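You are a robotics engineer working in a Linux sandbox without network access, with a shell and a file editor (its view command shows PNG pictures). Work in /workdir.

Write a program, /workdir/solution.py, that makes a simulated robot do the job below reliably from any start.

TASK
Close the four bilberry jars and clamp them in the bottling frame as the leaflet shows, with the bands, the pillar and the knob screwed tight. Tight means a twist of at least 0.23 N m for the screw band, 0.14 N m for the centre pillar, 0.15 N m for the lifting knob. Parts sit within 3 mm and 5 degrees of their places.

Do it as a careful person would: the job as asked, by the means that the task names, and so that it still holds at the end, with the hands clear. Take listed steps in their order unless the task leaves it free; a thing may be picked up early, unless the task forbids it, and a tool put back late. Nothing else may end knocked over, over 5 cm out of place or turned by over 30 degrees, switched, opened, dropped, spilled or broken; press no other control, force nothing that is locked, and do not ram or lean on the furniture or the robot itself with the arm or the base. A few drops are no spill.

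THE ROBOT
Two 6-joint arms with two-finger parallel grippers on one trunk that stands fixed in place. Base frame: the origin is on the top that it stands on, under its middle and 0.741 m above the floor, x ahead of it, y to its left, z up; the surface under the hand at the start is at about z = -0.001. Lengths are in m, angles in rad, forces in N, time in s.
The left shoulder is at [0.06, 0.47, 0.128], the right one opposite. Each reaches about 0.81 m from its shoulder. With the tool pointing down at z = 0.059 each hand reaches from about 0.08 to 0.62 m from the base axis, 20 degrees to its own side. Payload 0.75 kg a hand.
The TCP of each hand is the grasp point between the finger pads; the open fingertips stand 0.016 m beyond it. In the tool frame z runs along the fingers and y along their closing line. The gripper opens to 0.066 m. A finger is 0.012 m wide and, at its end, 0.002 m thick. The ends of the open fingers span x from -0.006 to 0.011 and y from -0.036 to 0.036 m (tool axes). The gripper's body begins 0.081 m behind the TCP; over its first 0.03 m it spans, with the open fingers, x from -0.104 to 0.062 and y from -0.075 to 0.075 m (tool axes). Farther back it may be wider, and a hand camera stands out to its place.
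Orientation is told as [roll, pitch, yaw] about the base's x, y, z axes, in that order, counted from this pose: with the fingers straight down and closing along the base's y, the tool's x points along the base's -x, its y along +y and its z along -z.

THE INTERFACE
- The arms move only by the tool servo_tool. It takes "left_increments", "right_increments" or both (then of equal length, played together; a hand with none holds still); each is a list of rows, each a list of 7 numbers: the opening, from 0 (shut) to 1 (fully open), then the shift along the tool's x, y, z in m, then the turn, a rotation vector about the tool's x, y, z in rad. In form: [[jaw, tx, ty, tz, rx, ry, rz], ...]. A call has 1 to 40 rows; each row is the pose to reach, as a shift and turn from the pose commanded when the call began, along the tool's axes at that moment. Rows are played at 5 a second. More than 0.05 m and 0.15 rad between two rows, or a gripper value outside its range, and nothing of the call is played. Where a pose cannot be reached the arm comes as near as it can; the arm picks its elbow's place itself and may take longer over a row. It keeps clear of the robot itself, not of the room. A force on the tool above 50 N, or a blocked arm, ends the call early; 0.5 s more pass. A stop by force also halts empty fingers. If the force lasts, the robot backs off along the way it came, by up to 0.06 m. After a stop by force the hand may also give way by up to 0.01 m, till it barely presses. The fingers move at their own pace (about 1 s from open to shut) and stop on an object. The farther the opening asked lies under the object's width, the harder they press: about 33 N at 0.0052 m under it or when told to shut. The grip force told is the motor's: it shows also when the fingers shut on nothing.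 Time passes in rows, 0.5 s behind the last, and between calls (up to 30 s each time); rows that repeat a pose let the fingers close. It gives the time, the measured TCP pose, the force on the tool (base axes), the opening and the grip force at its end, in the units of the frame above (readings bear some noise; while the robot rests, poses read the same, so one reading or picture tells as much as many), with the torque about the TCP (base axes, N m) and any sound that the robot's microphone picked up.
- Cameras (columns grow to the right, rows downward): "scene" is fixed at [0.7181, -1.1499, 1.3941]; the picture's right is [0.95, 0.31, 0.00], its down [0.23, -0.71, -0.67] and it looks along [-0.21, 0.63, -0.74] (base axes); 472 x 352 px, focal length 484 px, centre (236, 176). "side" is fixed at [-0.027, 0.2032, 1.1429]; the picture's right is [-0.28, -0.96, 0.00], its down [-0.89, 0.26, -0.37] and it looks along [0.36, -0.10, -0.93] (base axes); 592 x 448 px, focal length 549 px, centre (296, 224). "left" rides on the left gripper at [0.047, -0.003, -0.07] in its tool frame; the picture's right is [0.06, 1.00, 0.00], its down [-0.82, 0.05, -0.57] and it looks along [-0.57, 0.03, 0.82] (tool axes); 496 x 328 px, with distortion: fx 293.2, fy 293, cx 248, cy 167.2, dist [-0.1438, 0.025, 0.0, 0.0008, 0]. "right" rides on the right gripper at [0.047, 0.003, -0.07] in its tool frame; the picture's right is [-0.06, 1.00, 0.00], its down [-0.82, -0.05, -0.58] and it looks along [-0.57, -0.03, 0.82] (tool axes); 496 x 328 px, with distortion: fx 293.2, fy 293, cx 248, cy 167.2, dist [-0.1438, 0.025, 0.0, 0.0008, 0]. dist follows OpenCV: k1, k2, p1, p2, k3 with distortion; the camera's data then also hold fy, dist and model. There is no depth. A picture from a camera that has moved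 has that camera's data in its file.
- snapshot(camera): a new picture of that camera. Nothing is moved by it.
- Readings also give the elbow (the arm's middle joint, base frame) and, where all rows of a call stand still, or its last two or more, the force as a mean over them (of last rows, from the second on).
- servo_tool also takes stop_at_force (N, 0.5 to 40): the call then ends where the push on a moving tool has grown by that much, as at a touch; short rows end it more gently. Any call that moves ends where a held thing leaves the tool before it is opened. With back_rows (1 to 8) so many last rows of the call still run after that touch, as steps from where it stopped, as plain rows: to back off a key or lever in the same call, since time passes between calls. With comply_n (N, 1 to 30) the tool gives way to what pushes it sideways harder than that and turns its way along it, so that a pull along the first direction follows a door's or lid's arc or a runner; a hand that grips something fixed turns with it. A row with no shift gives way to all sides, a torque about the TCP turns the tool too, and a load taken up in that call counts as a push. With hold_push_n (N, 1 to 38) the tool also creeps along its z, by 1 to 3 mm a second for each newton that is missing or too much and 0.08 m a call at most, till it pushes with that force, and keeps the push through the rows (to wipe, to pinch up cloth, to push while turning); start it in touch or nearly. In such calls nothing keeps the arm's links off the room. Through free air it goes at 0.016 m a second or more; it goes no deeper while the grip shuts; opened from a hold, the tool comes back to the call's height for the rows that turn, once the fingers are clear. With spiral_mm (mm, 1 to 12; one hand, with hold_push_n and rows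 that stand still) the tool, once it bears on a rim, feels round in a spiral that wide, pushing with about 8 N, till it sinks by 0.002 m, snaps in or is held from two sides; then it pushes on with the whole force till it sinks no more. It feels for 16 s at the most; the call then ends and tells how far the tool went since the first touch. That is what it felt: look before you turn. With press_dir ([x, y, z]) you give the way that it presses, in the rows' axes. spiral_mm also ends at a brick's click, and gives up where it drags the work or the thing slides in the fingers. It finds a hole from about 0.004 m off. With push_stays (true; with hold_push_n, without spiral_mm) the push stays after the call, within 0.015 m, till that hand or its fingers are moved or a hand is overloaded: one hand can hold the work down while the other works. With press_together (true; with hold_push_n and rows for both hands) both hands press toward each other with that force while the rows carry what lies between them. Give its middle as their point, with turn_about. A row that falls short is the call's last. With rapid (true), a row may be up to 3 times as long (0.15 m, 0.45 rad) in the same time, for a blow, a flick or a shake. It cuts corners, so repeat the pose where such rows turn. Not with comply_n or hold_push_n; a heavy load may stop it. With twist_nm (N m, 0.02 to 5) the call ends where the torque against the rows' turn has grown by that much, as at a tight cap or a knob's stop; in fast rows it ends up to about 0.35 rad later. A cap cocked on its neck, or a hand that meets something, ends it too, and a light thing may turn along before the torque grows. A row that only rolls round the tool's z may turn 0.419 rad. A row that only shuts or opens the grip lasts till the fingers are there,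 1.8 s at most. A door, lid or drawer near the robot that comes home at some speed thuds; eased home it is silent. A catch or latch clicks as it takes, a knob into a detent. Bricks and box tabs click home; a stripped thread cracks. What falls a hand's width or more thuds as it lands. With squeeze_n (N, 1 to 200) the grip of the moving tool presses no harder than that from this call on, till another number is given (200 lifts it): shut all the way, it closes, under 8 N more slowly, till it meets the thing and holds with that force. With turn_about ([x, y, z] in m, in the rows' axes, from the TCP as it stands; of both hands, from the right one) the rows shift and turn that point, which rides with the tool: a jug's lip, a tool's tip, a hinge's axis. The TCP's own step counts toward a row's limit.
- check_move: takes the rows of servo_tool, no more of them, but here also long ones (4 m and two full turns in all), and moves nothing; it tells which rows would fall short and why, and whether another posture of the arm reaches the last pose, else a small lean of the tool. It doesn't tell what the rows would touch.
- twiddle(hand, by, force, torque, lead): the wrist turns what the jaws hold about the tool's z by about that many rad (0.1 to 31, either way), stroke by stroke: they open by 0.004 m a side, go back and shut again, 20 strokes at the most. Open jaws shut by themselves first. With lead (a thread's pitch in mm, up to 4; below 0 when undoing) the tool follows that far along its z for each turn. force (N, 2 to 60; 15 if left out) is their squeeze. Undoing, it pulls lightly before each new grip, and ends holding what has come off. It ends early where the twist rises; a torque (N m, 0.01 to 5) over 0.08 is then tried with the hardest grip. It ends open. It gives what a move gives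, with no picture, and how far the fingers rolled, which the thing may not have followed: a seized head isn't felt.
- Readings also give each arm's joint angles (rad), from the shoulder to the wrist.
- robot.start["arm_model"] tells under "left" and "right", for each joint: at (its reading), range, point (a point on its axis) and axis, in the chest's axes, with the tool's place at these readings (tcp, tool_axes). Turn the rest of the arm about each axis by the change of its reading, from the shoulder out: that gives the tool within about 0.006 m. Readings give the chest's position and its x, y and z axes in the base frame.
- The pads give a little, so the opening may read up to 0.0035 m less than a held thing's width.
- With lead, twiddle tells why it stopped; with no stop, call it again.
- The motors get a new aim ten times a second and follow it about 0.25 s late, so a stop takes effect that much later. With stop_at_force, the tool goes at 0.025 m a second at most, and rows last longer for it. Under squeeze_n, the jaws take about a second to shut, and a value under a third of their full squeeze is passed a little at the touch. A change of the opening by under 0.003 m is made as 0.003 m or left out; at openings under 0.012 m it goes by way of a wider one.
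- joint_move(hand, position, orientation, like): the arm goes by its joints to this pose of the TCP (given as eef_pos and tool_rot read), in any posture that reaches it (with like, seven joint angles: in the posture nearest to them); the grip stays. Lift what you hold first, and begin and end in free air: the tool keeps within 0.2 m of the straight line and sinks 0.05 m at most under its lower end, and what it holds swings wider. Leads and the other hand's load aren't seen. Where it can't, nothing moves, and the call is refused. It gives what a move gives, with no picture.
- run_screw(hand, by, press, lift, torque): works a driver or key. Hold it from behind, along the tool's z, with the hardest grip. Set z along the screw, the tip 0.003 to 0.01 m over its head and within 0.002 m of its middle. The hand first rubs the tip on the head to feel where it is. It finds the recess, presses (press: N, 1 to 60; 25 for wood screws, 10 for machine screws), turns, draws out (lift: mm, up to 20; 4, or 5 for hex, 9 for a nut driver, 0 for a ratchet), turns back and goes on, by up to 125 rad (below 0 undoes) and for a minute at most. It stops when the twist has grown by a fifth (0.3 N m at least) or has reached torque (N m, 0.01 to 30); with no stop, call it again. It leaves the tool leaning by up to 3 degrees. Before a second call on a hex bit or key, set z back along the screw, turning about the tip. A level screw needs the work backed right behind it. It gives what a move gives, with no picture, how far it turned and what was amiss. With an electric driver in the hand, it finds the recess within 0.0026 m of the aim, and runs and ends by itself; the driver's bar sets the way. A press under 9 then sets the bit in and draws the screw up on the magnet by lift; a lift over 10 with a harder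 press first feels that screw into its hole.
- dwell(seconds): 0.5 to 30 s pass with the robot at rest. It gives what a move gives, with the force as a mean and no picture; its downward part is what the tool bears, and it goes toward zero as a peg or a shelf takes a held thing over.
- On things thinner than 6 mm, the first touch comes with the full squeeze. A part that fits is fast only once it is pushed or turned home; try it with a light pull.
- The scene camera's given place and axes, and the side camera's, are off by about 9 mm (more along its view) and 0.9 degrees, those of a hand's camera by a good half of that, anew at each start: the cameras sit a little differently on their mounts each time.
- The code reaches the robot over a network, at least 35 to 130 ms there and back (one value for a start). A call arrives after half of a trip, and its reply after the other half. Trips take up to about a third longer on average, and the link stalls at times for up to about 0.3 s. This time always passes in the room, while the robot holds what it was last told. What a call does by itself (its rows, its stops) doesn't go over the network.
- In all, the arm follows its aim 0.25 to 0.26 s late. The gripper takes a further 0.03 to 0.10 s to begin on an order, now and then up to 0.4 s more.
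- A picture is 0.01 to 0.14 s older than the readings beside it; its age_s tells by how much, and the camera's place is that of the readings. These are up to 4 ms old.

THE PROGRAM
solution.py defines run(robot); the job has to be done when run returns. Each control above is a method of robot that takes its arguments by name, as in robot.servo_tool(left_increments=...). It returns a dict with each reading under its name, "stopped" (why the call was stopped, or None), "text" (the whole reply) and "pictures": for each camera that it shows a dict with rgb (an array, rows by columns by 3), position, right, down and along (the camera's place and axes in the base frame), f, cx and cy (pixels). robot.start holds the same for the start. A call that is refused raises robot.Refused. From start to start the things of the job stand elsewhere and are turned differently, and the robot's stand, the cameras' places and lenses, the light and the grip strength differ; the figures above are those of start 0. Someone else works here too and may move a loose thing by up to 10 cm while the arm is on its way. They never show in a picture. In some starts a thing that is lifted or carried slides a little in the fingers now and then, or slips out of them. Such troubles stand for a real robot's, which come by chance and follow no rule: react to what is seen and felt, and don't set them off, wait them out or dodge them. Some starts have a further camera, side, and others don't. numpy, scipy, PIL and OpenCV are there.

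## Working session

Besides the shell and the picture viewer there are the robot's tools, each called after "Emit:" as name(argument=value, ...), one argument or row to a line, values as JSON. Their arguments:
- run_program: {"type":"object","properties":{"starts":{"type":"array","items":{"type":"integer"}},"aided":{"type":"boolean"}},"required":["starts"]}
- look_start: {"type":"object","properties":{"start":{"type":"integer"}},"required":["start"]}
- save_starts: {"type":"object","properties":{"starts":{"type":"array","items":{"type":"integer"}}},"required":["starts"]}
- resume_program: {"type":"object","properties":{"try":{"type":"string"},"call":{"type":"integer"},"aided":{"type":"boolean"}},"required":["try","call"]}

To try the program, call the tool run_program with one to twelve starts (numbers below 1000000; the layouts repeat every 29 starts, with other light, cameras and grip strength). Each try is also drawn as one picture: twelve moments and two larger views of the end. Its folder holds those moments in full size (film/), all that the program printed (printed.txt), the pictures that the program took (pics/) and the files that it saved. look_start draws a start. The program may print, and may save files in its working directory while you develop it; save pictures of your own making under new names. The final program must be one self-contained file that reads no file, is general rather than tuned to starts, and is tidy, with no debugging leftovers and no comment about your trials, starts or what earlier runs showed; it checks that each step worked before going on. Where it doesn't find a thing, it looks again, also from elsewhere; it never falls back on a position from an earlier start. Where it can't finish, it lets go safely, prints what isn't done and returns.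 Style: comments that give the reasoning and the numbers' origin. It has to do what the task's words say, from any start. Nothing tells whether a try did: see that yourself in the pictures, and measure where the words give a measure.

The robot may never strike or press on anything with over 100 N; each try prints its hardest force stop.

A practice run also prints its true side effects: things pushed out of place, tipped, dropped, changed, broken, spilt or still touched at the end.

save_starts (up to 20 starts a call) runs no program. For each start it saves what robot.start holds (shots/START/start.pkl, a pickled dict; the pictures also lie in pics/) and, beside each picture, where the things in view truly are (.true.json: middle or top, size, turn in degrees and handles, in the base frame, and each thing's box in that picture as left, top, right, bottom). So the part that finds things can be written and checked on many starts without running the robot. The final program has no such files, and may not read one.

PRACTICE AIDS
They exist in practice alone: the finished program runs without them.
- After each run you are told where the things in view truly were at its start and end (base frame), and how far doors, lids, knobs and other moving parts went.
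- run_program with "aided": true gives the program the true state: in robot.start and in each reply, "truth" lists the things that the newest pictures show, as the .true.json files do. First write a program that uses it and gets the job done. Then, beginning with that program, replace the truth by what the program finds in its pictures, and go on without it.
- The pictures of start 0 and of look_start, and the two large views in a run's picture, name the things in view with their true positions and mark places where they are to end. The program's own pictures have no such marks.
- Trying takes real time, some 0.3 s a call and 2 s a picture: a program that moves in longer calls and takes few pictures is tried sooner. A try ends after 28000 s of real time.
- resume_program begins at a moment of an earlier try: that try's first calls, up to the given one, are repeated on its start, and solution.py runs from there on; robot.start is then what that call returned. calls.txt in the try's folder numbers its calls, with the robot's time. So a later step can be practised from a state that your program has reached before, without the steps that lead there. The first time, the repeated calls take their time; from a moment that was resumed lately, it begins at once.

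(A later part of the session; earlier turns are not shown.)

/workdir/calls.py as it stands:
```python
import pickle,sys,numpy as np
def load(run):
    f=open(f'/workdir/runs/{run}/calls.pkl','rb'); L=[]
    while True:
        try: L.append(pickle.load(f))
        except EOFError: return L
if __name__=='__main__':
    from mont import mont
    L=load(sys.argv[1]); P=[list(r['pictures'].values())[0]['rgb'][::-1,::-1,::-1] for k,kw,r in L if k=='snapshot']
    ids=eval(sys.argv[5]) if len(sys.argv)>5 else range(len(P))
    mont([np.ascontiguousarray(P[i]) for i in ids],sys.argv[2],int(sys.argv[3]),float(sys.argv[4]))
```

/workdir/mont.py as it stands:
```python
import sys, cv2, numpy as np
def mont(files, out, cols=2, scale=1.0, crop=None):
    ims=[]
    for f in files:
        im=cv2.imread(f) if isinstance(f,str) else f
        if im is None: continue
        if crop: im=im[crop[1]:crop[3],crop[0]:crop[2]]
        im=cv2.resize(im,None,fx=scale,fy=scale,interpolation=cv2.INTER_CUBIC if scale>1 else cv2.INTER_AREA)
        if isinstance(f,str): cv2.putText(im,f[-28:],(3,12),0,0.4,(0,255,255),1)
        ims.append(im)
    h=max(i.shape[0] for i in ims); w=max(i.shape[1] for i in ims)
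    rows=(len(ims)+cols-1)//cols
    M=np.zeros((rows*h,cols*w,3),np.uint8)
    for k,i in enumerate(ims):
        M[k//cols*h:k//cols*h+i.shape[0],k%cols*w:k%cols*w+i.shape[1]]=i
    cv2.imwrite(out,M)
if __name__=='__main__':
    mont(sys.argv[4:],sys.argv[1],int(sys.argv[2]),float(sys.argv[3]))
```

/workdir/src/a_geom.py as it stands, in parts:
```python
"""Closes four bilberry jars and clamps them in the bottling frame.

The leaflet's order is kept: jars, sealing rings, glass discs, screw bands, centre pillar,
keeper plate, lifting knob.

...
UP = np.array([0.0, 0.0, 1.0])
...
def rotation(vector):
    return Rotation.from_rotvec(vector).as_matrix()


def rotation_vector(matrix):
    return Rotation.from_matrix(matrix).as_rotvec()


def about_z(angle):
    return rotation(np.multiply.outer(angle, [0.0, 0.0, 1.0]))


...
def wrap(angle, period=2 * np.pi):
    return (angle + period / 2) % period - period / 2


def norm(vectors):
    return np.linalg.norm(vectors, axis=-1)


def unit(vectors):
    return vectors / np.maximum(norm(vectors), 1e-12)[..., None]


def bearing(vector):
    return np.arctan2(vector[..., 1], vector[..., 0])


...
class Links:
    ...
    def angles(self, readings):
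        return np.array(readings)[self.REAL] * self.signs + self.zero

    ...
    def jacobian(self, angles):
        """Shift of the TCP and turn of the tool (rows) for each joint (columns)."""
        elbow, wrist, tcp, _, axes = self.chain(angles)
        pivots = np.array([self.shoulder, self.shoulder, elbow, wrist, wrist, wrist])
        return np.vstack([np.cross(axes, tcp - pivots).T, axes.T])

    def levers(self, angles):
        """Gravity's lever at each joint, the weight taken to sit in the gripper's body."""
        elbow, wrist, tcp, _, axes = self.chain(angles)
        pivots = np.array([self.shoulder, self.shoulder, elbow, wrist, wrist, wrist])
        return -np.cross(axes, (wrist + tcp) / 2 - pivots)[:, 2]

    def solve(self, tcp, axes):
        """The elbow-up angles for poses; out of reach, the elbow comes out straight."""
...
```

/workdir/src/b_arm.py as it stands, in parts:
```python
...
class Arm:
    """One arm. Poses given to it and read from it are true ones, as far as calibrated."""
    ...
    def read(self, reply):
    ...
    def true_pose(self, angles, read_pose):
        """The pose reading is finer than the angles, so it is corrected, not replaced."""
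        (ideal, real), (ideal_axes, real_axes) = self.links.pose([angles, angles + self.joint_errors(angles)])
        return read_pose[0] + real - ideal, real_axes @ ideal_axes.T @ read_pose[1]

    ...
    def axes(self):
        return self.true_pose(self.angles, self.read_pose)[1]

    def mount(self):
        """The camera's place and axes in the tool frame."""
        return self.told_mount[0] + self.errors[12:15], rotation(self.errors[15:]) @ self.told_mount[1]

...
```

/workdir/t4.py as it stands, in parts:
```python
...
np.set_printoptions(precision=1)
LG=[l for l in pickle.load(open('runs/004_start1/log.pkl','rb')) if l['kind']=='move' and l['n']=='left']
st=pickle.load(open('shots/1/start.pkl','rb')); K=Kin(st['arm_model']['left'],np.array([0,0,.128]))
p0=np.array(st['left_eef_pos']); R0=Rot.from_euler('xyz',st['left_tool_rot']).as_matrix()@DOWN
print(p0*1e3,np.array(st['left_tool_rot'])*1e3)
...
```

View /workdir/tmp/a.png

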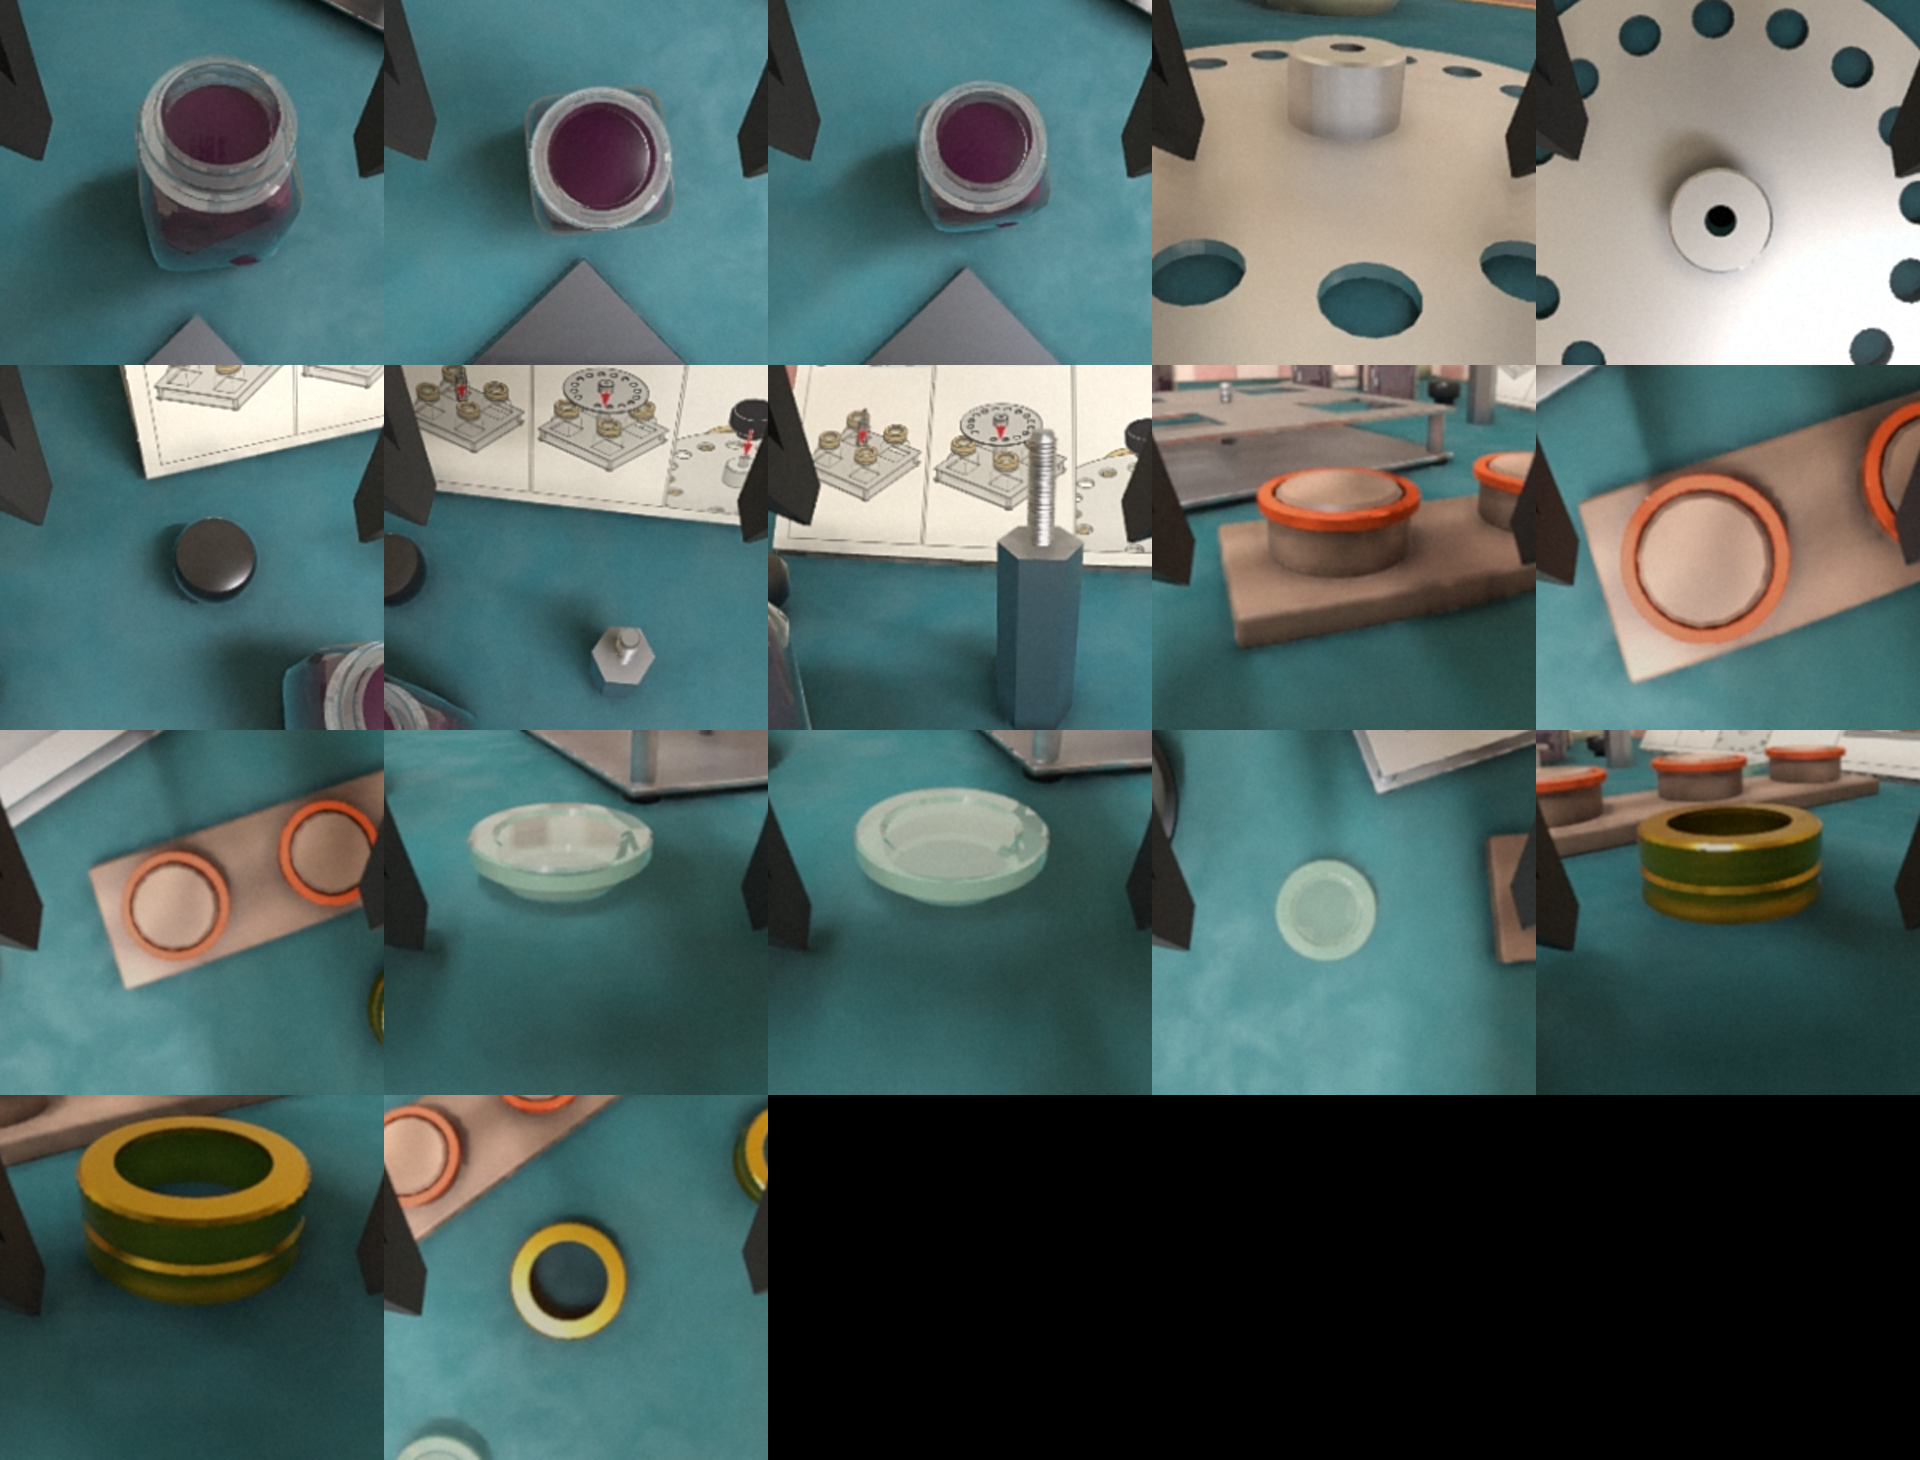

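```bash
cd /workdir && cat > src/c_shapes.py <<'E'
# ----------------------------------------------------------------------------------------
# The parts' shapes
# ----------------------------------------------------------------------------------------

MM = 0.001
NEAR, FAR, WHOLE = 1, -1, 0  # the half of a rim that shows as an edge, seen from the camera


def circle(radius, count=40):
    """Points of an outline (mm) and their outward normals."""
    normals = about_z(np.arange(count) * 2 * np.pi / count)[:, :2, 0]
    return radius * normals, normals


def flats(half, length, count, sides=4, middle=(0, 0)):
    """The same for the straight stretches of a regular polygon."""
    turns = about_z(np.arange(sides) * 2 * np.pi / sides)[:, None, :2]
    points = half * turns[..., 0] + np.linspace(-0.5, 0.5, count)[:, None] * length * turns[..., 1]
    return points.reshape(-1, 2) + middle, np.repeat(turns[:, 0, :, 0], count, 0)


def rounded_square(half, corner):
    points, normals = circle(corner)
    return points + (half - corner) * np.sign(normals.round(6)), normals


class Shape:
    """A kind of part, told in mm from the middle of its top face.

    `rims` are (outline, depth under the top, visible half); `walls` are (outline, from depth,
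    to depth) and give the two upright edges of the silhouette.
    """

    def __init__(self, name, radius, height, rims, walls=(), above=0):
        self.name, self.radius, self.height, self.above = name, radius * MM, height * MM, above * MM
        self.rims, self.walls = rims, walls

    def edges(self, eye):
        """Points on the edges that show from `eye`, and the edges' directions there."""
        points, tangents = [], []
        for (outline, normals), depth, half in self.rims:
            facing = (unit(eye[:2] / MM - outline) * normals).sum(1)
            shown = (facing * half > 0.1) | (half == WHOLE)
            points.append(np.column_stack([outline, np.full(len(outline), -depth)])[shown])
            tangents.append(np.cross(UP, np.pad(normals, [(0, 0), (0, 1)]))[shown])
        for (outline, _), upper, lower in self.walls:
            if norm(eye[:2] / MM) > 1.3 * norm(outline).max():
                aside = wrap(bearing(eye[:2] / MM - outline) - bearing(eye))
                for corner in outline[[aside.argmin(), aside.argmax()]]:
                    depths = np.arange(upper + 2, lower - 1, 4)
                    points.append(np.column_stack([np.tile(corner, (len(depths), 1)), -depths]))
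                    tangents.append(np.tile(UP, (len(depths), 1)))
        return np.vstack(points) * MM, np.vstack(tangents)


POCKETS = [(x, y) for x in (-56, 56) for y in (-56, 56)]
FRAME = Shape("bottling frame", 141, 32, [(flats(100, 184, 20), 0, WHOLE), (flats(100, 170, 8), 26, NEAR)]
              + [(flats(26.6, 44, 6, middle=pocket), 0, WHOLE) for pocket in POCKETS])
JAR = Shape("jar", 31, 81, [(circle(22), 0, FAR), (circle(18), 0, NEAR)])
RING = Shape("sealing ring", 23.5, 4, [(circle(23.5), 0, FAR), (circle(23.5), 4, NEAR), (circle(19), 0, NEAR)])
DISC = Shape("glass disc", 23, 12, [(circle(23), 0, WHOLE), (circle(23), 5, NEAR)])
BAND = Shape("screw band", 26.5, 20, [(circle(26), 0, FAR), (circle(18), 0, WHOLE)], [(circle(26.3), 0, 20)])
PILLAR = Shape("centre pillar", 11.5, 65, [(flats(10, 8, 4, 6), 0, WHOLE)], [(flats(10, 11.5, 2, 6), 0, 65), (circle(4), -35, 0)], 35)
PLATE = Shape("keeper plate", 88, 22, [(circle(14), 0, WHOLE), (circle(4.5, 16), 0, WHOLE), (circle(88, 80), 19, WHOLE)])
KNOB = Shape("lifting knob", 18, 28, [(circle(18), 2, FAR)])


class Thing:
    """A part with its pose: the middle of its top face, and its axes."""

    def __init__(self, shape, top, axes=np.eye(3)):
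        self.shape, self.top, self.axes = shape, np.array(top, float), axes

    def moved(self, twist):
        return Thing(self.shape, self.top + twist[:3], rotation(twist[3:]) @ self.axes)

    def at(self, points):
        return self.top + np.asarray(points) @ self.axes.T

    def hides(self, points, eye):
        """Whether the lines of sight to these points pass through it, taken as a cylinder."""
        sight = eye - points
        heights = self.top[2] - np.array([self.shape.height, 0.0])
        first, last = (np.clip((z - points[..., 2]) / sight[..., 2], 0, 1) for z in heights)
        offset = self.top[:2] - points[..., :2]
        share = np.clip((offset * sight[..., :2]).sum(-1) / (norm(sight[..., :2]) ** 2 + 1e-9), first, last)
        return (last > first) & (norm(offset - share[..., None] * sight[..., :2]) < self.shape.radius + MM)


E
cat > src/d_view.py <<'E'
# ----------------------------------------------------------------------------------------
# Measuring in a picture
# ----------------------------------------------------------------------------------------

# The corners of a finger's outline as its camera sees it: tool axes, y from the pad outward.
FINGER = np.array([[15, 15.4, -15], [9, 0.3, 16.8], [-1, -0.1, 15.9], [-18.1, 4.75, -30]]) * MM
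EDGE_NOISE = 0.3  # pixels


def sample(image, pixels):
    """The image at fractional pixels, which come as an array of rows."""
    return cv2.remap(image, np.ascontiguousarray(pixels, np.float32), None, cv2.INTER_LINEAR,
                     borderMode=cv2.BORDER_REPLICATE)


class Fingers:
    """The two fingers as a shape that can be looked for, to tell where the camera sits."""

    def __init__(self, width):
        self.outlines = np.array([(FINGER + [0, width / 2, 0]) * [1, side, 1] for side in (1, -1)])

    def edges(self, _eye):
        sides = np.diff(self.outlines, axis=1)[:, :, None]
        points = self.outlines[:, :-1, None] + np.linspace(0.12, 0.88, 12)[:, None] * sides
        return points.reshape(-1, 3), unit(np.broadcast_to(sides, points.shape).reshape(-1, 3))


class View:
    """A picture of a hand camera, with what its arm read at that moment."""

    def __init__(self, arm, picture):
        self.arm, self.angles, self.read_pose, self.width = arm, arm.angles, arm.read_pose, arm.width
        # The lens data count from a pixel's corner, arrays from its middle.
        self.lens = np.array([[picture["f"], 0, picture["cx"] - 0.5],
                              [0, picture.get("fy", picture["f"]), picture["cy"] - 0.5], [0, 0, 1]])
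        self.distortion = np.array(picture.get("dist", np.zeros(5)), float)
        self.image = cv2.GaussianBlur(np.asarray(picture["rgb"], np.float32), (0, 0), 0.7)
        slopes = [cv2.Sobel(self.image, cv2.CV_32F, *order, scale=1 / 8) for order in ((1, 0), (0, 1))]
        squares = (slopes[0] + 1j * slopes[1]) ** 2
        self.grain = np.sqrt(np.median(abs(squares).sum(2)))
        # Twice the angle of each edge's normal, as a vector of length 0 (grain) to 1 (clear).
        doubled = squares.sum(2) / (abs(squares).sum(2) + (2.5 * self.grain) ** 2)
        self.grooves = np.dstack([doubled.real, doubled.imag]).astype(np.float32)
        self.wobble = np.zeros(6)  # what the calibration leaves of this one pose's error
        self.update()

    def update(self):
        tcp, tool = self.arm.true_pose(self.angles, self.read_pose)
        self.tcp, self.tool = tcp + self.wobble[:3], rotation(self.wobble[3:]) @ tool
        shift, turn = self.arm.mount()
        self.eye, self.axes = self.tcp + self.tool @ shift, self.tool @ turn

    def project(self, points):
        local = (points - self.eye) @ self.axes
        x, y = np.moveaxis(np.clip(local[..., :2] / np.maximum(local[..., 2:], 1e-3), -1.6, 1.6), -1, 0)
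        k1, k2, p1, p2, k3 = self.distortion
        r2 = x * x + y * y
        radial = 1 + r2 * (k1 + r2 * (k2 + r2 * k3)) + 2 * (p1 * y + p2 * x)
        return np.stack([x * radial + p2 * r2, y * radial + p1 * r2], -1) * np.diag(self.lens)[:2] + self.lens[:2, 2]

    def rays(self, pixels):
        """Lines of sight in the camera's axes."""
        flat = cv2.undistortPointsIter(pixels.reshape(-1, 1, 2), self.lens, self.distortion, None, None,
                                       (cv2.TERM_CRITERIA_COUNT, 20, 0))
        return unit(np.column_stack([flat[:, 0], np.ones(len(flat))]))

    def shows(self, points, others=()):
        """Whether points lie in the picture, and neither behind a finger nor behind `others`."""
        pixels = self.project(points)
        shown = ((pixels > 3) & (pixels < np.array(self.image.shape[1::-1]) - 4)).all(-1)
        local, eye = (points - self.tcp) @ self.tool, self.arm.mount()[0]
        sight = unit(local - eye)
        for side, outline in zip((1, -1), Fingers(self.width).outlines - eye):
            outward = side * unit(np.cross(outline[:-1], outline[1:]))
            shown &= (sight @ outward.T > 0.012).any(-1) | (side * local[..., 1] < self.width / 2 - MM)
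        for other in others:
            shown &= ~other.hides(points, self.eye)
        return shown

    def normals(self, points, tangents):
        """The pixels of edge points, and the edges' normals in the picture."""
        pixels = self.project(points)
        return pixels, unit(self.project(points + 1e-4 * tangents) - pixels)[..., ::-1] * [1, -1]

    def edges_near(self, pixels, normals, window):
        """For each point the best edge on its normal within `window` pixels, and its clearness."""
        steps = np.arange(-window - 1, window + 1.1, 0.5)
        line, along = pixels[:, None] + steps[:, None] * normals[:, None], normals[:, None, ::-1] * [1, -1]
        colours = np.mean([sample(self.image, line + k * along) for k in (-1.2, 0, 1.2)], 0)
        slope = norm(colours[:, 2:] - colours[:, :-2])
        before, here, after = slope[:, :-2], slope[:, 1:-1], slope[:, 2:]
        clear = np.maximum(agreement(sample(self.grooves, line[:, 2:-2]), normals[:, None]), 0)
        clear *= (here >= before) & (here > after)
        pick = np.arange(len(line)), (clear * here**0.3 * np.exp(-(steps[2:-2] / window) ** 2)).argmax(1)
        summit = 0.25 * (before - after)[pick] / np.minimum((before - 2 * here + after)[pick], -1e-6)
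        return pixels + (steps[2:-2][pick[1]] + np.clip(summit, -0.5, 0.5))[:, None] * normals, clear[pick]


def agreement(grooves, normals):
    """1 on a clear edge with this normal, -1 on one across it, 0 on a plain."""
    x, y = np.moveaxis(normals, -1, 0)
    return grooves[..., 0] * (x * x - y * y) + grooves[..., 1] * 2 * x * y


class Sighting:
    """A shape fitted to the edges of one picture.

    `spread` tells how far the guess may be off: shifts and turns, along `axes`. The result is
    `thing`; `seen` is the share of its edges in view, `support` the share of those found.
    """

    def __init__(self, view, guess, spread, others=(), axes=np.eye(3)):
        self.view, self.guess, self.others = view, guess, others
        self.freedom = np.kron(np.eye(2), axes) * spread
        self.thing, self.support = guess, 0.0
        self.trace(guess)
        if self.seen > 0.15:
            self.settle(self.search())

    def trace(self, thing):
        points, tangents = thing.shape.edges((self.view.eye - thing.top) @ thing.axes)
        shown = self.view.shows(thing.at(points), self.others)
        self.points, self.tangents, self.seen = points[shown], tangents[shown], shown.mean()

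    def search(self):
        """Breeds poses: the best of a random lot have offspring ever nearer to them."""
        view, guess, random = self.view, self.guess, np.random.default_rng(0)
        reach = norm(self.freedom[:3]).max() * view.lens[0, 0] / norm(guess.top - view.eye)
        lot = random.normal(size=(1200, 6))
        lot[0] = 0
        for step in (0.45, 0.25, 0.12, 0.06, 0):
            grooves = cv2.GaussianBlur(view.grooves, (0, 0), np.clip(reach * step / 4, 0.5, 4))
            twists, every = lot @ self.freedom.T, 1 + len(self.points) // 90
            turns = np.swapaxes(rotation(twists[:, 3:]) @ guess.axes, 1, 2)
            pixels, normals = view.normals(guess.top + twists[:, None, :3] + self.points[::every] @ turns,
                                           self.tangents[::every] @ turns)
            match = agreement(sample(grooves, pixels), normals).mean(1)
            best = lot[np.argsort(-match * np.exp(-0.01 * (lot**2).sum(1)))[:20]]
            lot = np.vstack([best, np.repeat(best, 20, 0) + step * random.normal(size=(400, 6))])
        return best[0]

    def settle(self, state):
        """Least squares on the nearest edges, with ever less patience for strays."""
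        for window in (4, 3, 2, 1.5, 1.5):
            self.thing = self.guess.moved(self.freedom @ state)
            self.trace(self.thing)
            if len(self.points) < 8:
                return
            pixels, normals = self.view.normals(self.thing.at(self.points), self.tangents @ self.thing.axes.T)
            found, self.clear = self.view.edges_near(pixels, normals, window)
            # Each edge is kept as the plane through it and the camera.
            self.planes = unit(np.cross(self.view.rays(found), self.view.rays(found + normals[:, ::-1] * [1, -1])))
            for _ in range(3):
                misses, slopes, weights = self.equations(self.thing, window / 4)
                slopes = slopes @ self.freedom
                state = state - np.linalg.solve((slopes.T * weights) @ slopes + np.eye(6),
                                                (slopes.T * weights) @ misses + state)
                self.thing = self.guess.moved(self.freedom @ state)
        self.support = np.mean((abs(misses) < 0.9) & (self.clear > 0.3))

    def equations(self, thing, patience):
        """How far each edge is missed (pixels), how that changes as the thing moves, and weights."""
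        offsets, planes = self.points @ thing.axes.T, self.planes @ self.view.axes.T
        sight = thing.top + offsets - self.view.eye
        planes = planes * (self.view.lens[0, 0] / norm(sight))[:, None]
        misses = (planes * sight).sum(1)
        # Neighbouring points err alike, so four of them count as one.
        weights = self.clear / (1 + (misses / patience) ** 2) / (4 * EDGE_NOISE**2)
        return misses, np.hstack([planes, np.cross(offsets, planes)]), weights


E
cat > lab.py <<'E'
# offline helpers
import glob,pickle,json,time,sys,os
exec(''.join(open(f).read() for f in sorted(glob.glob('/workdir/src/*.py'))))
from calls import load
from mont import mont
np.set_printoptions(precision=2,suppress=True,linewidth=200)
class Fake:
    def __init__(s,start): s.start=start
RUNS={**{s:f'008_start{s}' for s in (0,1,3,5,8,11,14,17,20,22,25,26)},2:'007_start2',27:'007_start27'}
def views_of(run):
    L=load(run); rb=Fake(L[0][2]); arms={n:Arm(rb,n) for n in('left','right')}; V=[]
    for k,kw,r in L[1:]:
        if k=='snapshot':
            v=View(arms[kw['camera']],r['pictures'][kw['camera']]); v.rgb=r['pictures'][kw['camera']]['rgb']; v.truth=r.get('truth'); V.append(v)
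        elif 'left_eef_pos' in r:
            for a in arms.values(): a.read(r)
    return list(arms.values()),V
def old_views():
    rb=Fake(pickle.load(open('shots/1/start.pkl','rb'))); arms={n:Arm(rb,n) for n in('left','right')}; V=[]
    for l in pickle.load(open('runs/004_start1/log.pkl','rb')):
        if l.get('pic') is None: continue
        a=arms[l['n']]; a.angles=a.links.angles(l['q']); a.read_pose=(np.array(l['p']),np.array(l['R'])); a.width=l['w']
        v=View(a,l['pic']); v.rgb=l['pic']['rgb']; V.append(v)
    return list(arms.values()),V
def draw(s,size=360,thing=None,pad=1.25,txt=''):
    v=s.view; t=thing or s.thing; P=v.project(t.at(s.points)); 
    if len(P)==0: return np.zeros((size,size,3),'u1')
    c=(P.max(0)+P.min(0))/2; h=max((P.max(0)-P.min(0)).max()*pad/2,12); k=size/2/h
    M=np.array([[-k,0,size/2+k*c[0]],[0,-k,size/2+k*c[1]]]); im=cv2.warpAffine(np.ascontiguousarray(v.rgb[...,::-1]),M,(size,size),flags=cv2.INTER_CUBIC)
    ok=np.ones(len(P),bool)
    if hasattr(s,'planes') and len(s.planes)==len(P): ok=(abs(s.equations(t,1)[0])<.9)&(s.clear>.3)
    for p,o in zip(P,ok): cv2.circle(im,tuple(int(x) for x in np.round(16*(M@np.r_[p,1]))),16,(0,255,0) if o else (0,0,255),-1,cv2.LINE_AA,4)
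    cv2.putText(im,'%s %.2f %.2f'%(txt,s.support,s.seen),(2,12),0,.45,(0,255,255),1); return im
E
cat > /tmp/t.py <<'E'
exec(open('lab.py').read())
ims=[]
for st in RUNS:
    arms,V=views_of(RUNS[st])
    for a in arms:
        R=[];t0=time.time()
        for v in [v for v in V if v.arm is a][1:8:2]:
            sh=View.shows; v.shows=lambda p,o=():np.ones(len(p),bool)
            s=Sighting(v,Thing(Fingers(v.width),v.tcp,v.tool),[.005]*3+[.005]*3); R.append(np.r_[(s.thing.top-v.tcp)@v.tool*1e3,rotation_vector(v.tool.T@s.thing.axes)*1e3,s.support])
        print(st,a.name,np.median(R,0),np.ptp(R,axis=0)[:3],round(time.time()-t0,2),round(v.grain,2))
    del v.shows
g=np.stack(np.meshgrid(np.arange(496.),np.arange(328.)),-1).reshape(-1,2); m=v.shows(v.eye+v.rays(g)@v.axes.T*.4).reshape(328,496)
im=v.rgb[...,::-1].copy(); im[~m,2]=200; mont([im,draw(s)],'tmp/a.png')
E
python3 /tmp/t.py
```

```text
0 left [-4.33 -2.94  3.7   3.85 -1.93  1.89  0.98] [0.01 0.02 0.02] 0.21 2.18
0 right [  2.17  -0.91   2.3   -0.18  -4.93 -10.52   0.97] [0.01 0.02 0.01] 0.2 1.6
1 left [-4.97 -2.06  0.25  2.73 -2.9  -1.02  0.96] [0.01 0.04 0.08] 0.19 1.85
1 right [ 5.07 -1.71  1.8   1.59  0.76 -4.32  0.99] [0.03 0.03 0.07] 0.19 1.87
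3 left [ 6.68 -0.46 -6.14 -1.93  2.75  8.37  0.99] [0.01 0.03 0.04] 0.18 1.87
3 right [-1.17  3.   -2.7   0.4   0.95 -6.17  0.99] [0.03 0.06 0.06] 0.19 1.82
5 left [ 1.5   2.02 -0.71 -1.85 -0.91  1.57  0.97] [0.02 0.06 0.06] 0.19 2.06
5 right [-1.93 -5.36 -0.65  0.66 -0.63 -9.93  0.97] [0.01 0.01 0.07] 0.19 1.4
8 left [-8.65 -4.35  3.93  8.01  2.28 -3.39  0.99] [0.04 0.03 0.07] 0.19 2.55
8 right [ 3.25  0.94 -5.2   0.18 -2.05 -3.89  0.97] [0.02 0.04 0.03] 0.19 2.26
11 left [-1.71  5.35  5.61  1.25 -0.36 -2.69  0.97] [0.02 0.03 0.14] 0.19 1.5
11 right [ 3.14 -6.66 -4.65  1.18 -0.54 -9.43  0.99] [0.   0.01 0.02] 0.18 2.44
14 left [ 7.32 -3.85 -6.19  3.12 -0.67 -0.23  0.98] [0.01 0.02 0.08] 0.19 1.67
14 right [-3.14 -1.47  1.76 -0.65  4.7  -1.52  0.98] [0.01 0.06 0.06] 0.18 1.96
17 left [-8.33  0.58  6.48  6.17 -4.4   1.    1.  ] [0.02 0.01 0.04] 0.19 2.8
17 right [-4.38 -0.02  4.03 -3.73  1.67 -2.24  0.96] [0.03 0.03 0.03] 0.17 1.61
20 left [-0.8  -0.2   0.76  2.58  3.69  2.64  0.99] [0.01 0.04 0.05] 0.17 2.38
20 right [ 0.56  1.43  1.61 -4.69  0.16  3.97  0.99] [0.05 0.04 0.07] 0.17 1.46
22 left [-2.27  7.96 -7.37  3.28 -1.91  1.12  0.99] [0.02 0.03 0.04] 0.18 1.96
22 right [-3.69 -3.42 16.36 -0.43  0.29 -3.57  0.98] [0.05 0.04 0.17] 0.17 1.6
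25 left [-4.04 -5.54  1.75  2.36  3.28 -1.58  1.  ] [0.01 0.02 0.05] 0.2 2.11
25 right [ 5.37 -1.98  0.07  4.64 -2.25 -9.99  0.98] [0.01 0.03 0.02] 0.19 1.64
26 left [ 7.88 -1.27 -1.45  3.26  1.83  0.76  0.99] [0.01 0.02 0.09] 0.18 2.22
26 right [ 4.55  0.18 -5.2  -9.73  0.38  6.9   0.98] [0.02 0.04 0.06] 0.18 1.38
2 left [-4.62 -4.44  1.69  1.73  0.9  -0.45  0.99] [0.01 0.01 0.08] 0.19 2.4
2 right [ 4.31  0.08 -2.35  6.27 -3.26 -5.79  0.99] [0.02 0.02 0.02] 0.19 2.03
27 left [-3.36  1.7   0.12  2.69 -1.23  6.19  0.99] [0.01 0.02 0.05] 0.18 2.77
27 right [ 1.79 -0.84 -0.7   1.36 -3.27 -0.68  0.94] [0.02 0.03 0.09] 0.19 2.34
```

```bash
cd /workdir && cat > src/e_calib.py <<'E'
# ----------------------------------------------------------------------------------------
# Calibrating the arms
# ----------------------------------------------------------------------------------------


def carried(offset):
    """Turns a shift and turn about one point into the same motion about a point `offset` away."""
    matrix = np.eye(6)
    matrix[:3, 3:] = np.cross(np.eye(3), offset).T
    return matrix


class Calibration:
    """Adjusts the arms' errors, the table's height and the places of things that were seen
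    from several poses, until all sightings agree (a bundle adjustment)."""

    # How large each unknown is expected to be. The tool is told to be off by 2 to 6 degrees
    # in all, a hand camera by about 5 mm and half a degree, the table by up to 1 cm.
    ARM = np.array([0.015, 0.015, 0.015, 0.03, 0.03, 0.03] + [1e-6, 0.03, 0.03, 0.03, 0.03, 1e-6] + [0.007] * 6)
    WOBBLE = np.array([0.0005] * 3 + [0.002] * 3)
    PLACE = np.array([0.05, 0.05, 1e-6, 1e-6, 1e-6, 0.1])
    TABLE = 0.01

    def __init__(self, arms):
        self.arms, self.table = arms, 0.0
        self.evidence = []  # pairs of a sighting and the thing that it shows; None for fingers

    def add_fingers(self, view):
        sighting = Sighting(view, Thing(Fingers(view.width), view.tcp, view.tool), self.ARM[12:])
        if sighting.support > 0.6:
            self.evidence.append((sighting, None))

    def solve(self, patiences=(30, 10, 3, 1, 1)):
        views = list(dict.fromkeys(sighting.view for sighting, _ in self.evidence))
        things = list(dict.fromkeys(thing for _, thing in self.evidence if thing))
        sizes = [[self.TABLE]] + [self.ARM] * len(self.arms) + [self.WOBBLE] * len(views) + [self.PLACE] * len(things)
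        scale = np.concatenate(sizes)
        slots = dict(zip([self, *self.arms, *views, *things],
                         np.split(np.arange(len(scale)), np.cumsum([len(size) for size in sizes]))))
        for patience in patiences:
            state = np.concatenate([[self.table], *(arm.errors for arm in self.arms),
                                    *(view.wobble for view in views), np.zeros(6 * len(things))]) / scale
            stiffness = np.ones(len(scale))
            for view in views:  # a view that fits badly may stray, and so pulls little
                stiffness[slots[view]] = 1 / (1 + (state[slots[view]] ** 2).sum() / (30 * patience))
            matrix, pull = np.diag(stiffness), stiffness * state
            for sighting, thing in self.evidence:
                used, motions = self.motions(sighting.view, thing, slots)
                shown = thing or Thing(None, sighting.view.tcp, sighting.view.tool)
                misses, slopes, weights = sighting.equations(shown, patience)
                slopes = slopes @ motions * scale[used]
                matrix[np.ix_(used, used)] += (slopes.T * weights) @ slopes
                pull[used] += (slopes.T * weights) @ misses
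            step = -np.linalg.solve(matrix, pull) * scale
            self.table += step[0]
            for arm in self.arms:
                arm.errors = arm.errors + step[slots[arm]]
            for view in views:
                view.wobble = view.wobble + step[slots[view]]
                view.update()
            for thing in things:
                moved = thing.moved(step[slots[thing]])
                thing.top, thing.axes = moved.top + step[0] * UP, moved.axes

    def motions(self, view, thing, slots):
        """The unknowns that bear on a sighting, and how each moves the thing against the camera."""
        top = thing.top if thing else view.tcp
        mount = -carried(top - view.eye) @ np.kron(np.eye(2), view.tool)
        if not thing:
            return slots[view.arm][12:], mount
        tool, links = -carried(top - view.tcp), view.arm.links
        joints = tool @ links.jacobian(view.angles)
        return (np.concatenate([slots[self], slots[view.arm], slots[view], slots[thing]]),
                np.hstack([np.eye(6)[:, 2:3], joints, joints * links.levers(view.angles), mount, tool, np.eye(6)]))


E
cat >> lab.py <<'E'
def truth_of(st):
    T={}
    for f in glob.glob(f'shots/{st}/pics/*.true.json'):
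        d=json.load(open(f)); d=d if isinstance(d,list) else d.get('things',d)
        for t in d: T[(t['name'],tuple(t['centre']))]=t
    return list(T.values())
SH={'bottling frame':FRAME,'bilberry jar':JAR,'sealing ring':RING,'glass disc':DISC,'screw band':BAND,'keeper plate':PLATE}
def true_things(st,table):
    return [Thing(SH[t['name']],[*t['centre'][:2],table+(0.028 if t['name']=='sealing ring' else SH[t['name']].height)],about_z(np.radians(t['yaw']))) for t in truth_of(st)]
def calib_truth(st,av=None):
    arms,V=av or views_of(RUNS[st]); C=Calibration(arms)
    for a in arms:
        for v in [v for v in V if v.arm is a][1:8:3]: C.add_fingers(v)
    C.solve(); T=true_things(st,0.0); fr=[t for t in T if t.shape is FRAME][0]; done=set()
    for sp in ([.015,.015,.015,.03,.03,.04],[.004]*3+[.01]*3):
        for v in V:
            v.update()
            if v in done: continue
            s=Sighting(v,fr,sp)
            if s.support>.7 and s.seen>.3: C.evidence.append((s,fr)); done.add(v)
        C.solve()
    for v in V: v.update()
    for t in T:
        if t is not fr: t.top[2]+=C.table
    return arms,V,C,T,fr
E
cat > /tmp/t.py <<'E'
exec(open('lab.py').read())
ims=[]
for st in RUNS:
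    t0=time.time(); arms,V,C,T,fr=calib_truth(st); tf=[t for t in truth_of(st) if t['name']=='bottling frame'][0]
    S=[s for s,t in C.evidence if t]; W=np.array([s.view.wobble for s in S])
    print(st,[sum(s.view.arm is a for s in S) for a in arms],'sup %.2f'%np.mean([s.support for s in S]),'tab %.1f'%(1e3*(C.table-tf['centre'][2]+.023)),(fr.top[:2]-tf['centre'][:2])*1e3,'wob',W.std(0)*1e3,round(time.time()-t0,1))
    if st<4:
        for a in arms: print('   ',a.errors[:12]*1e3)
    ims.append(draw(S[st%len(S)],440,pad=1.1))
mont(ims[:12],'tmp/a.png',4)
E
python3 /tmp/t.py
```

```text
0 [7, 5] sup 0.96 tab 0.7 [-4.15 -0.03] wob [0.1  0.11 0.17 0.7  0.64 0.5 ] 1.2
    [  3.74  -6.21   1.79 -14.55  13.69 -22.18   0.     3.73   4.3   -0.5    2.79   0.  ]
    [-21.37  -8.76   1.07  58.91  22.06  28.55   0.     8.03  -2.39   1.07  -1.31  -0.  ]
1 [6, 5] sup 0.93 tab -0.6 [-7.63  0.74] wob [0.11 0.16 0.11 0.98 0.71 0.37] 1.4
    [ 1.77  6.37  3.45  2.28 39.01 13.4   0.   -3.51  0.9   0.93 -2.09 -0.  ]
    [  6.2    4.27   5.14  -9.11  22.96 -26.32   0.     0.37   6.31   0.29   0.59  -0.  ]
3 [6, 7] sup 0.94 tab 2.5 [ 1.74 -3.87] wob [0.13 0.12 0.13 0.74 0.5  0.69] 1.2
    [ -7.75  -1.9   -1.49  -3.99 -41.64 -27.06   0.     1.62  -0.39  -1.37   3.17  -0.  ]
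    [-14.38  -1.08  -0.6   11.26   9.64  10.75   0.     3.62  -4.69  -0.42  -1.51   0.  ]
5 [8, 5] sup 0.93 tab 8.7 [ 5.35 -4.15] wob [0.17 0.13 0.17 0.79 0.75 0.76] 1.3
8 [7, 5] sup 0.94 tab 3.0 [-4.24 -0.96] wob [0.11 0.1  0.1  0.4  0.49 0.34] 1.2
11 [7, 5] sup 0.89 tab 0.1 [-1.79  0.61] wob [0.1  0.12 0.13 0.48 0.63 0.53] 1.1
14 [7, 5] sup 0.92 tab 3.9 [-1.22 -0.35] wob [0.16 0.13 0.11 0.8  0.79 0.56] 1.2
17 [7, 5] sup 0.94 tab 0.7 [-1.94  0.36] wob [0.06 0.11 0.1  0.76 0.54 0.45] 1.2
20 [6, 6] sup 0.93 tab 6.9 [-0.5   0.24] wob [0.21 0.16 0.22 1.46 0.87 0.69] 1.2
22 [7, 6] sup 0.92 tab 3.9 [-0.01  3.09] wob [0.53 0.22 0.4  0.87 0.91 1.84] 1.3
25 [7, 5] sup 0.94 tab 0.6 [-1.89 -4.28] wob [0.1  0.1  0.16 0.95 0.67 0.47] 1.3
26 [7, 6] sup 0.93 tab 4.4 [4.76 1.56] wob [0.08 0.08 0.09 0.55 0.43 0.53] 1.1
2 [6, 7] sup 0.95 tab 3.0 [ 2.36 -0.29] wob [0.18 0.12 0.1  0.57 0.54 1.01] 1.3
    [ 23.92 -11.78   0.2  -62.27  -3.4   -8.65   0.     7.4    2.51   0.26   2.55   0.  ]
    [-10.49 -13.49  -2.66  41.62  -3.18  15.55   0.    21.53  -4.36  -0.05  -1.34   0.  ]
27 [6, 4] sup 0.92 tab 1.9 [2.31 0.07] wob [0.17 0.1  0.18 0.39 0.74 0.55] 1.1
```

View /workdir/tmp/a.png

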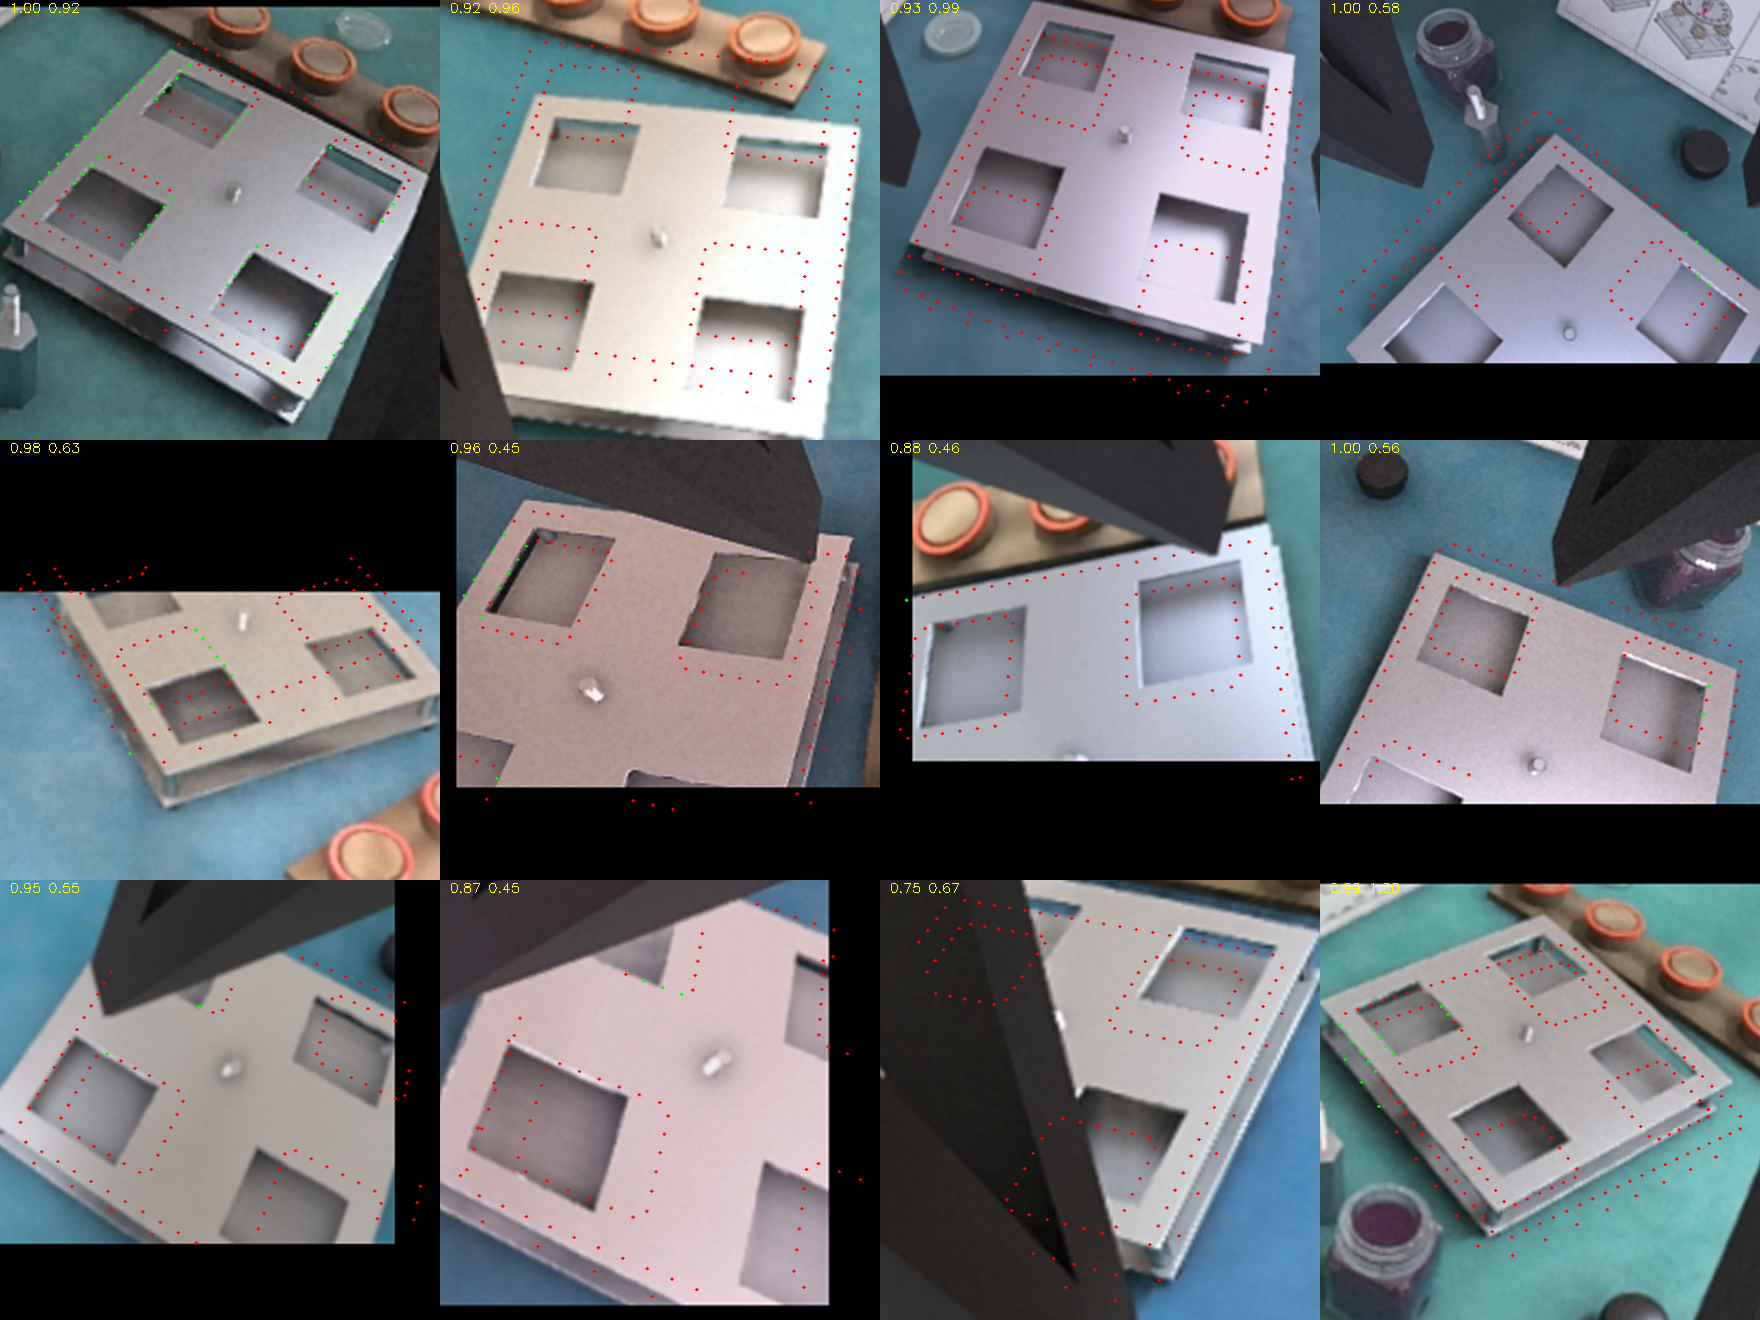

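```bash
cd /workdir && cat > /tmp/t.py <<'E'
exec(open('lab.py').read())
arms,V=old_views(); a2,V2=views_of(RUNS[1])
for v in V2: v.arm=arms[v.arm.name=='right']
arms,VV,C,T,fr=calib_truth(1,(arms,V+V2))
T+=[Thing(KNOB,[.535,.247,C.table+.028]),Thing(PILLAR,[.5,.13,C.table+.065])]
for sp in(.008,.003):
  C.evidence=[e for e in C.evidence if e[1] in(None,fr)]
  for t in T:
    if t is fr: continue
    for v in VV:
        if norm(v.eye-t.top)>.55: continue
        s=Sighting(v,t,[sp,sp,.002,0,0,.3*(t.shape is PILLAR)],[o for o in T if o is not t and o.shape in(JAR,PILLAR)])
        if s.support>.6 and s.seen>.7: C.evidence.append((s,t))
  C.PLACE=np.array([.05,.05,.003,1e-6,1e-6,.1]); C.solve((10,3,1,1,1,1))
  for v in VV: v.update()
tr=truth_of(1)
for t,u in zip(T,tr+[None]*2): print(t.shape.name,sum(e[1] is t for e in C.evidence),t.top*1e3,u and ((t.top-u['centre']-np.array(u['size'])*UP/2)*1e3),u and u['size'])
W=np.array([v.wobble for v in VV]); print(W.std(0)*1e3)
for a in arms: print(a.errors*1e3)
ims=[]
for i in [17,18,19,22,23,24,25,26,34,35,36,39,40,41,44,45,46]:
    S=[s for s,t in C.evidence if s.view is V[i] and t and t is not fr]
    if S: ims.append(draw(min(S,key=lambda s:norm(s.thing.top-s.view.eye)),380,txt=str(i)))
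mont(ims,'tmp/a.png',5)
pickle.dump(([a.errors for a in arms],[v.wobble for v in VV],[(t.shape.name,t.top,t.axes) for t in T]),open('tmp/cal1.pkl','wb'))
E
python3 /tmp/t.py
```

```text
Traceback (most recent call last):
  File "/tmp/t.py", line 2, in <module>
    arms,V=old_views(); a2,V2=views_of(RUNS[1])
           ~~~~~~~~~^^
  File "<string>", line 22, in old_views
  File "<string>", line 95, in angles
IndexError: index 6 is out of bounds for axis 0 with size 6
```

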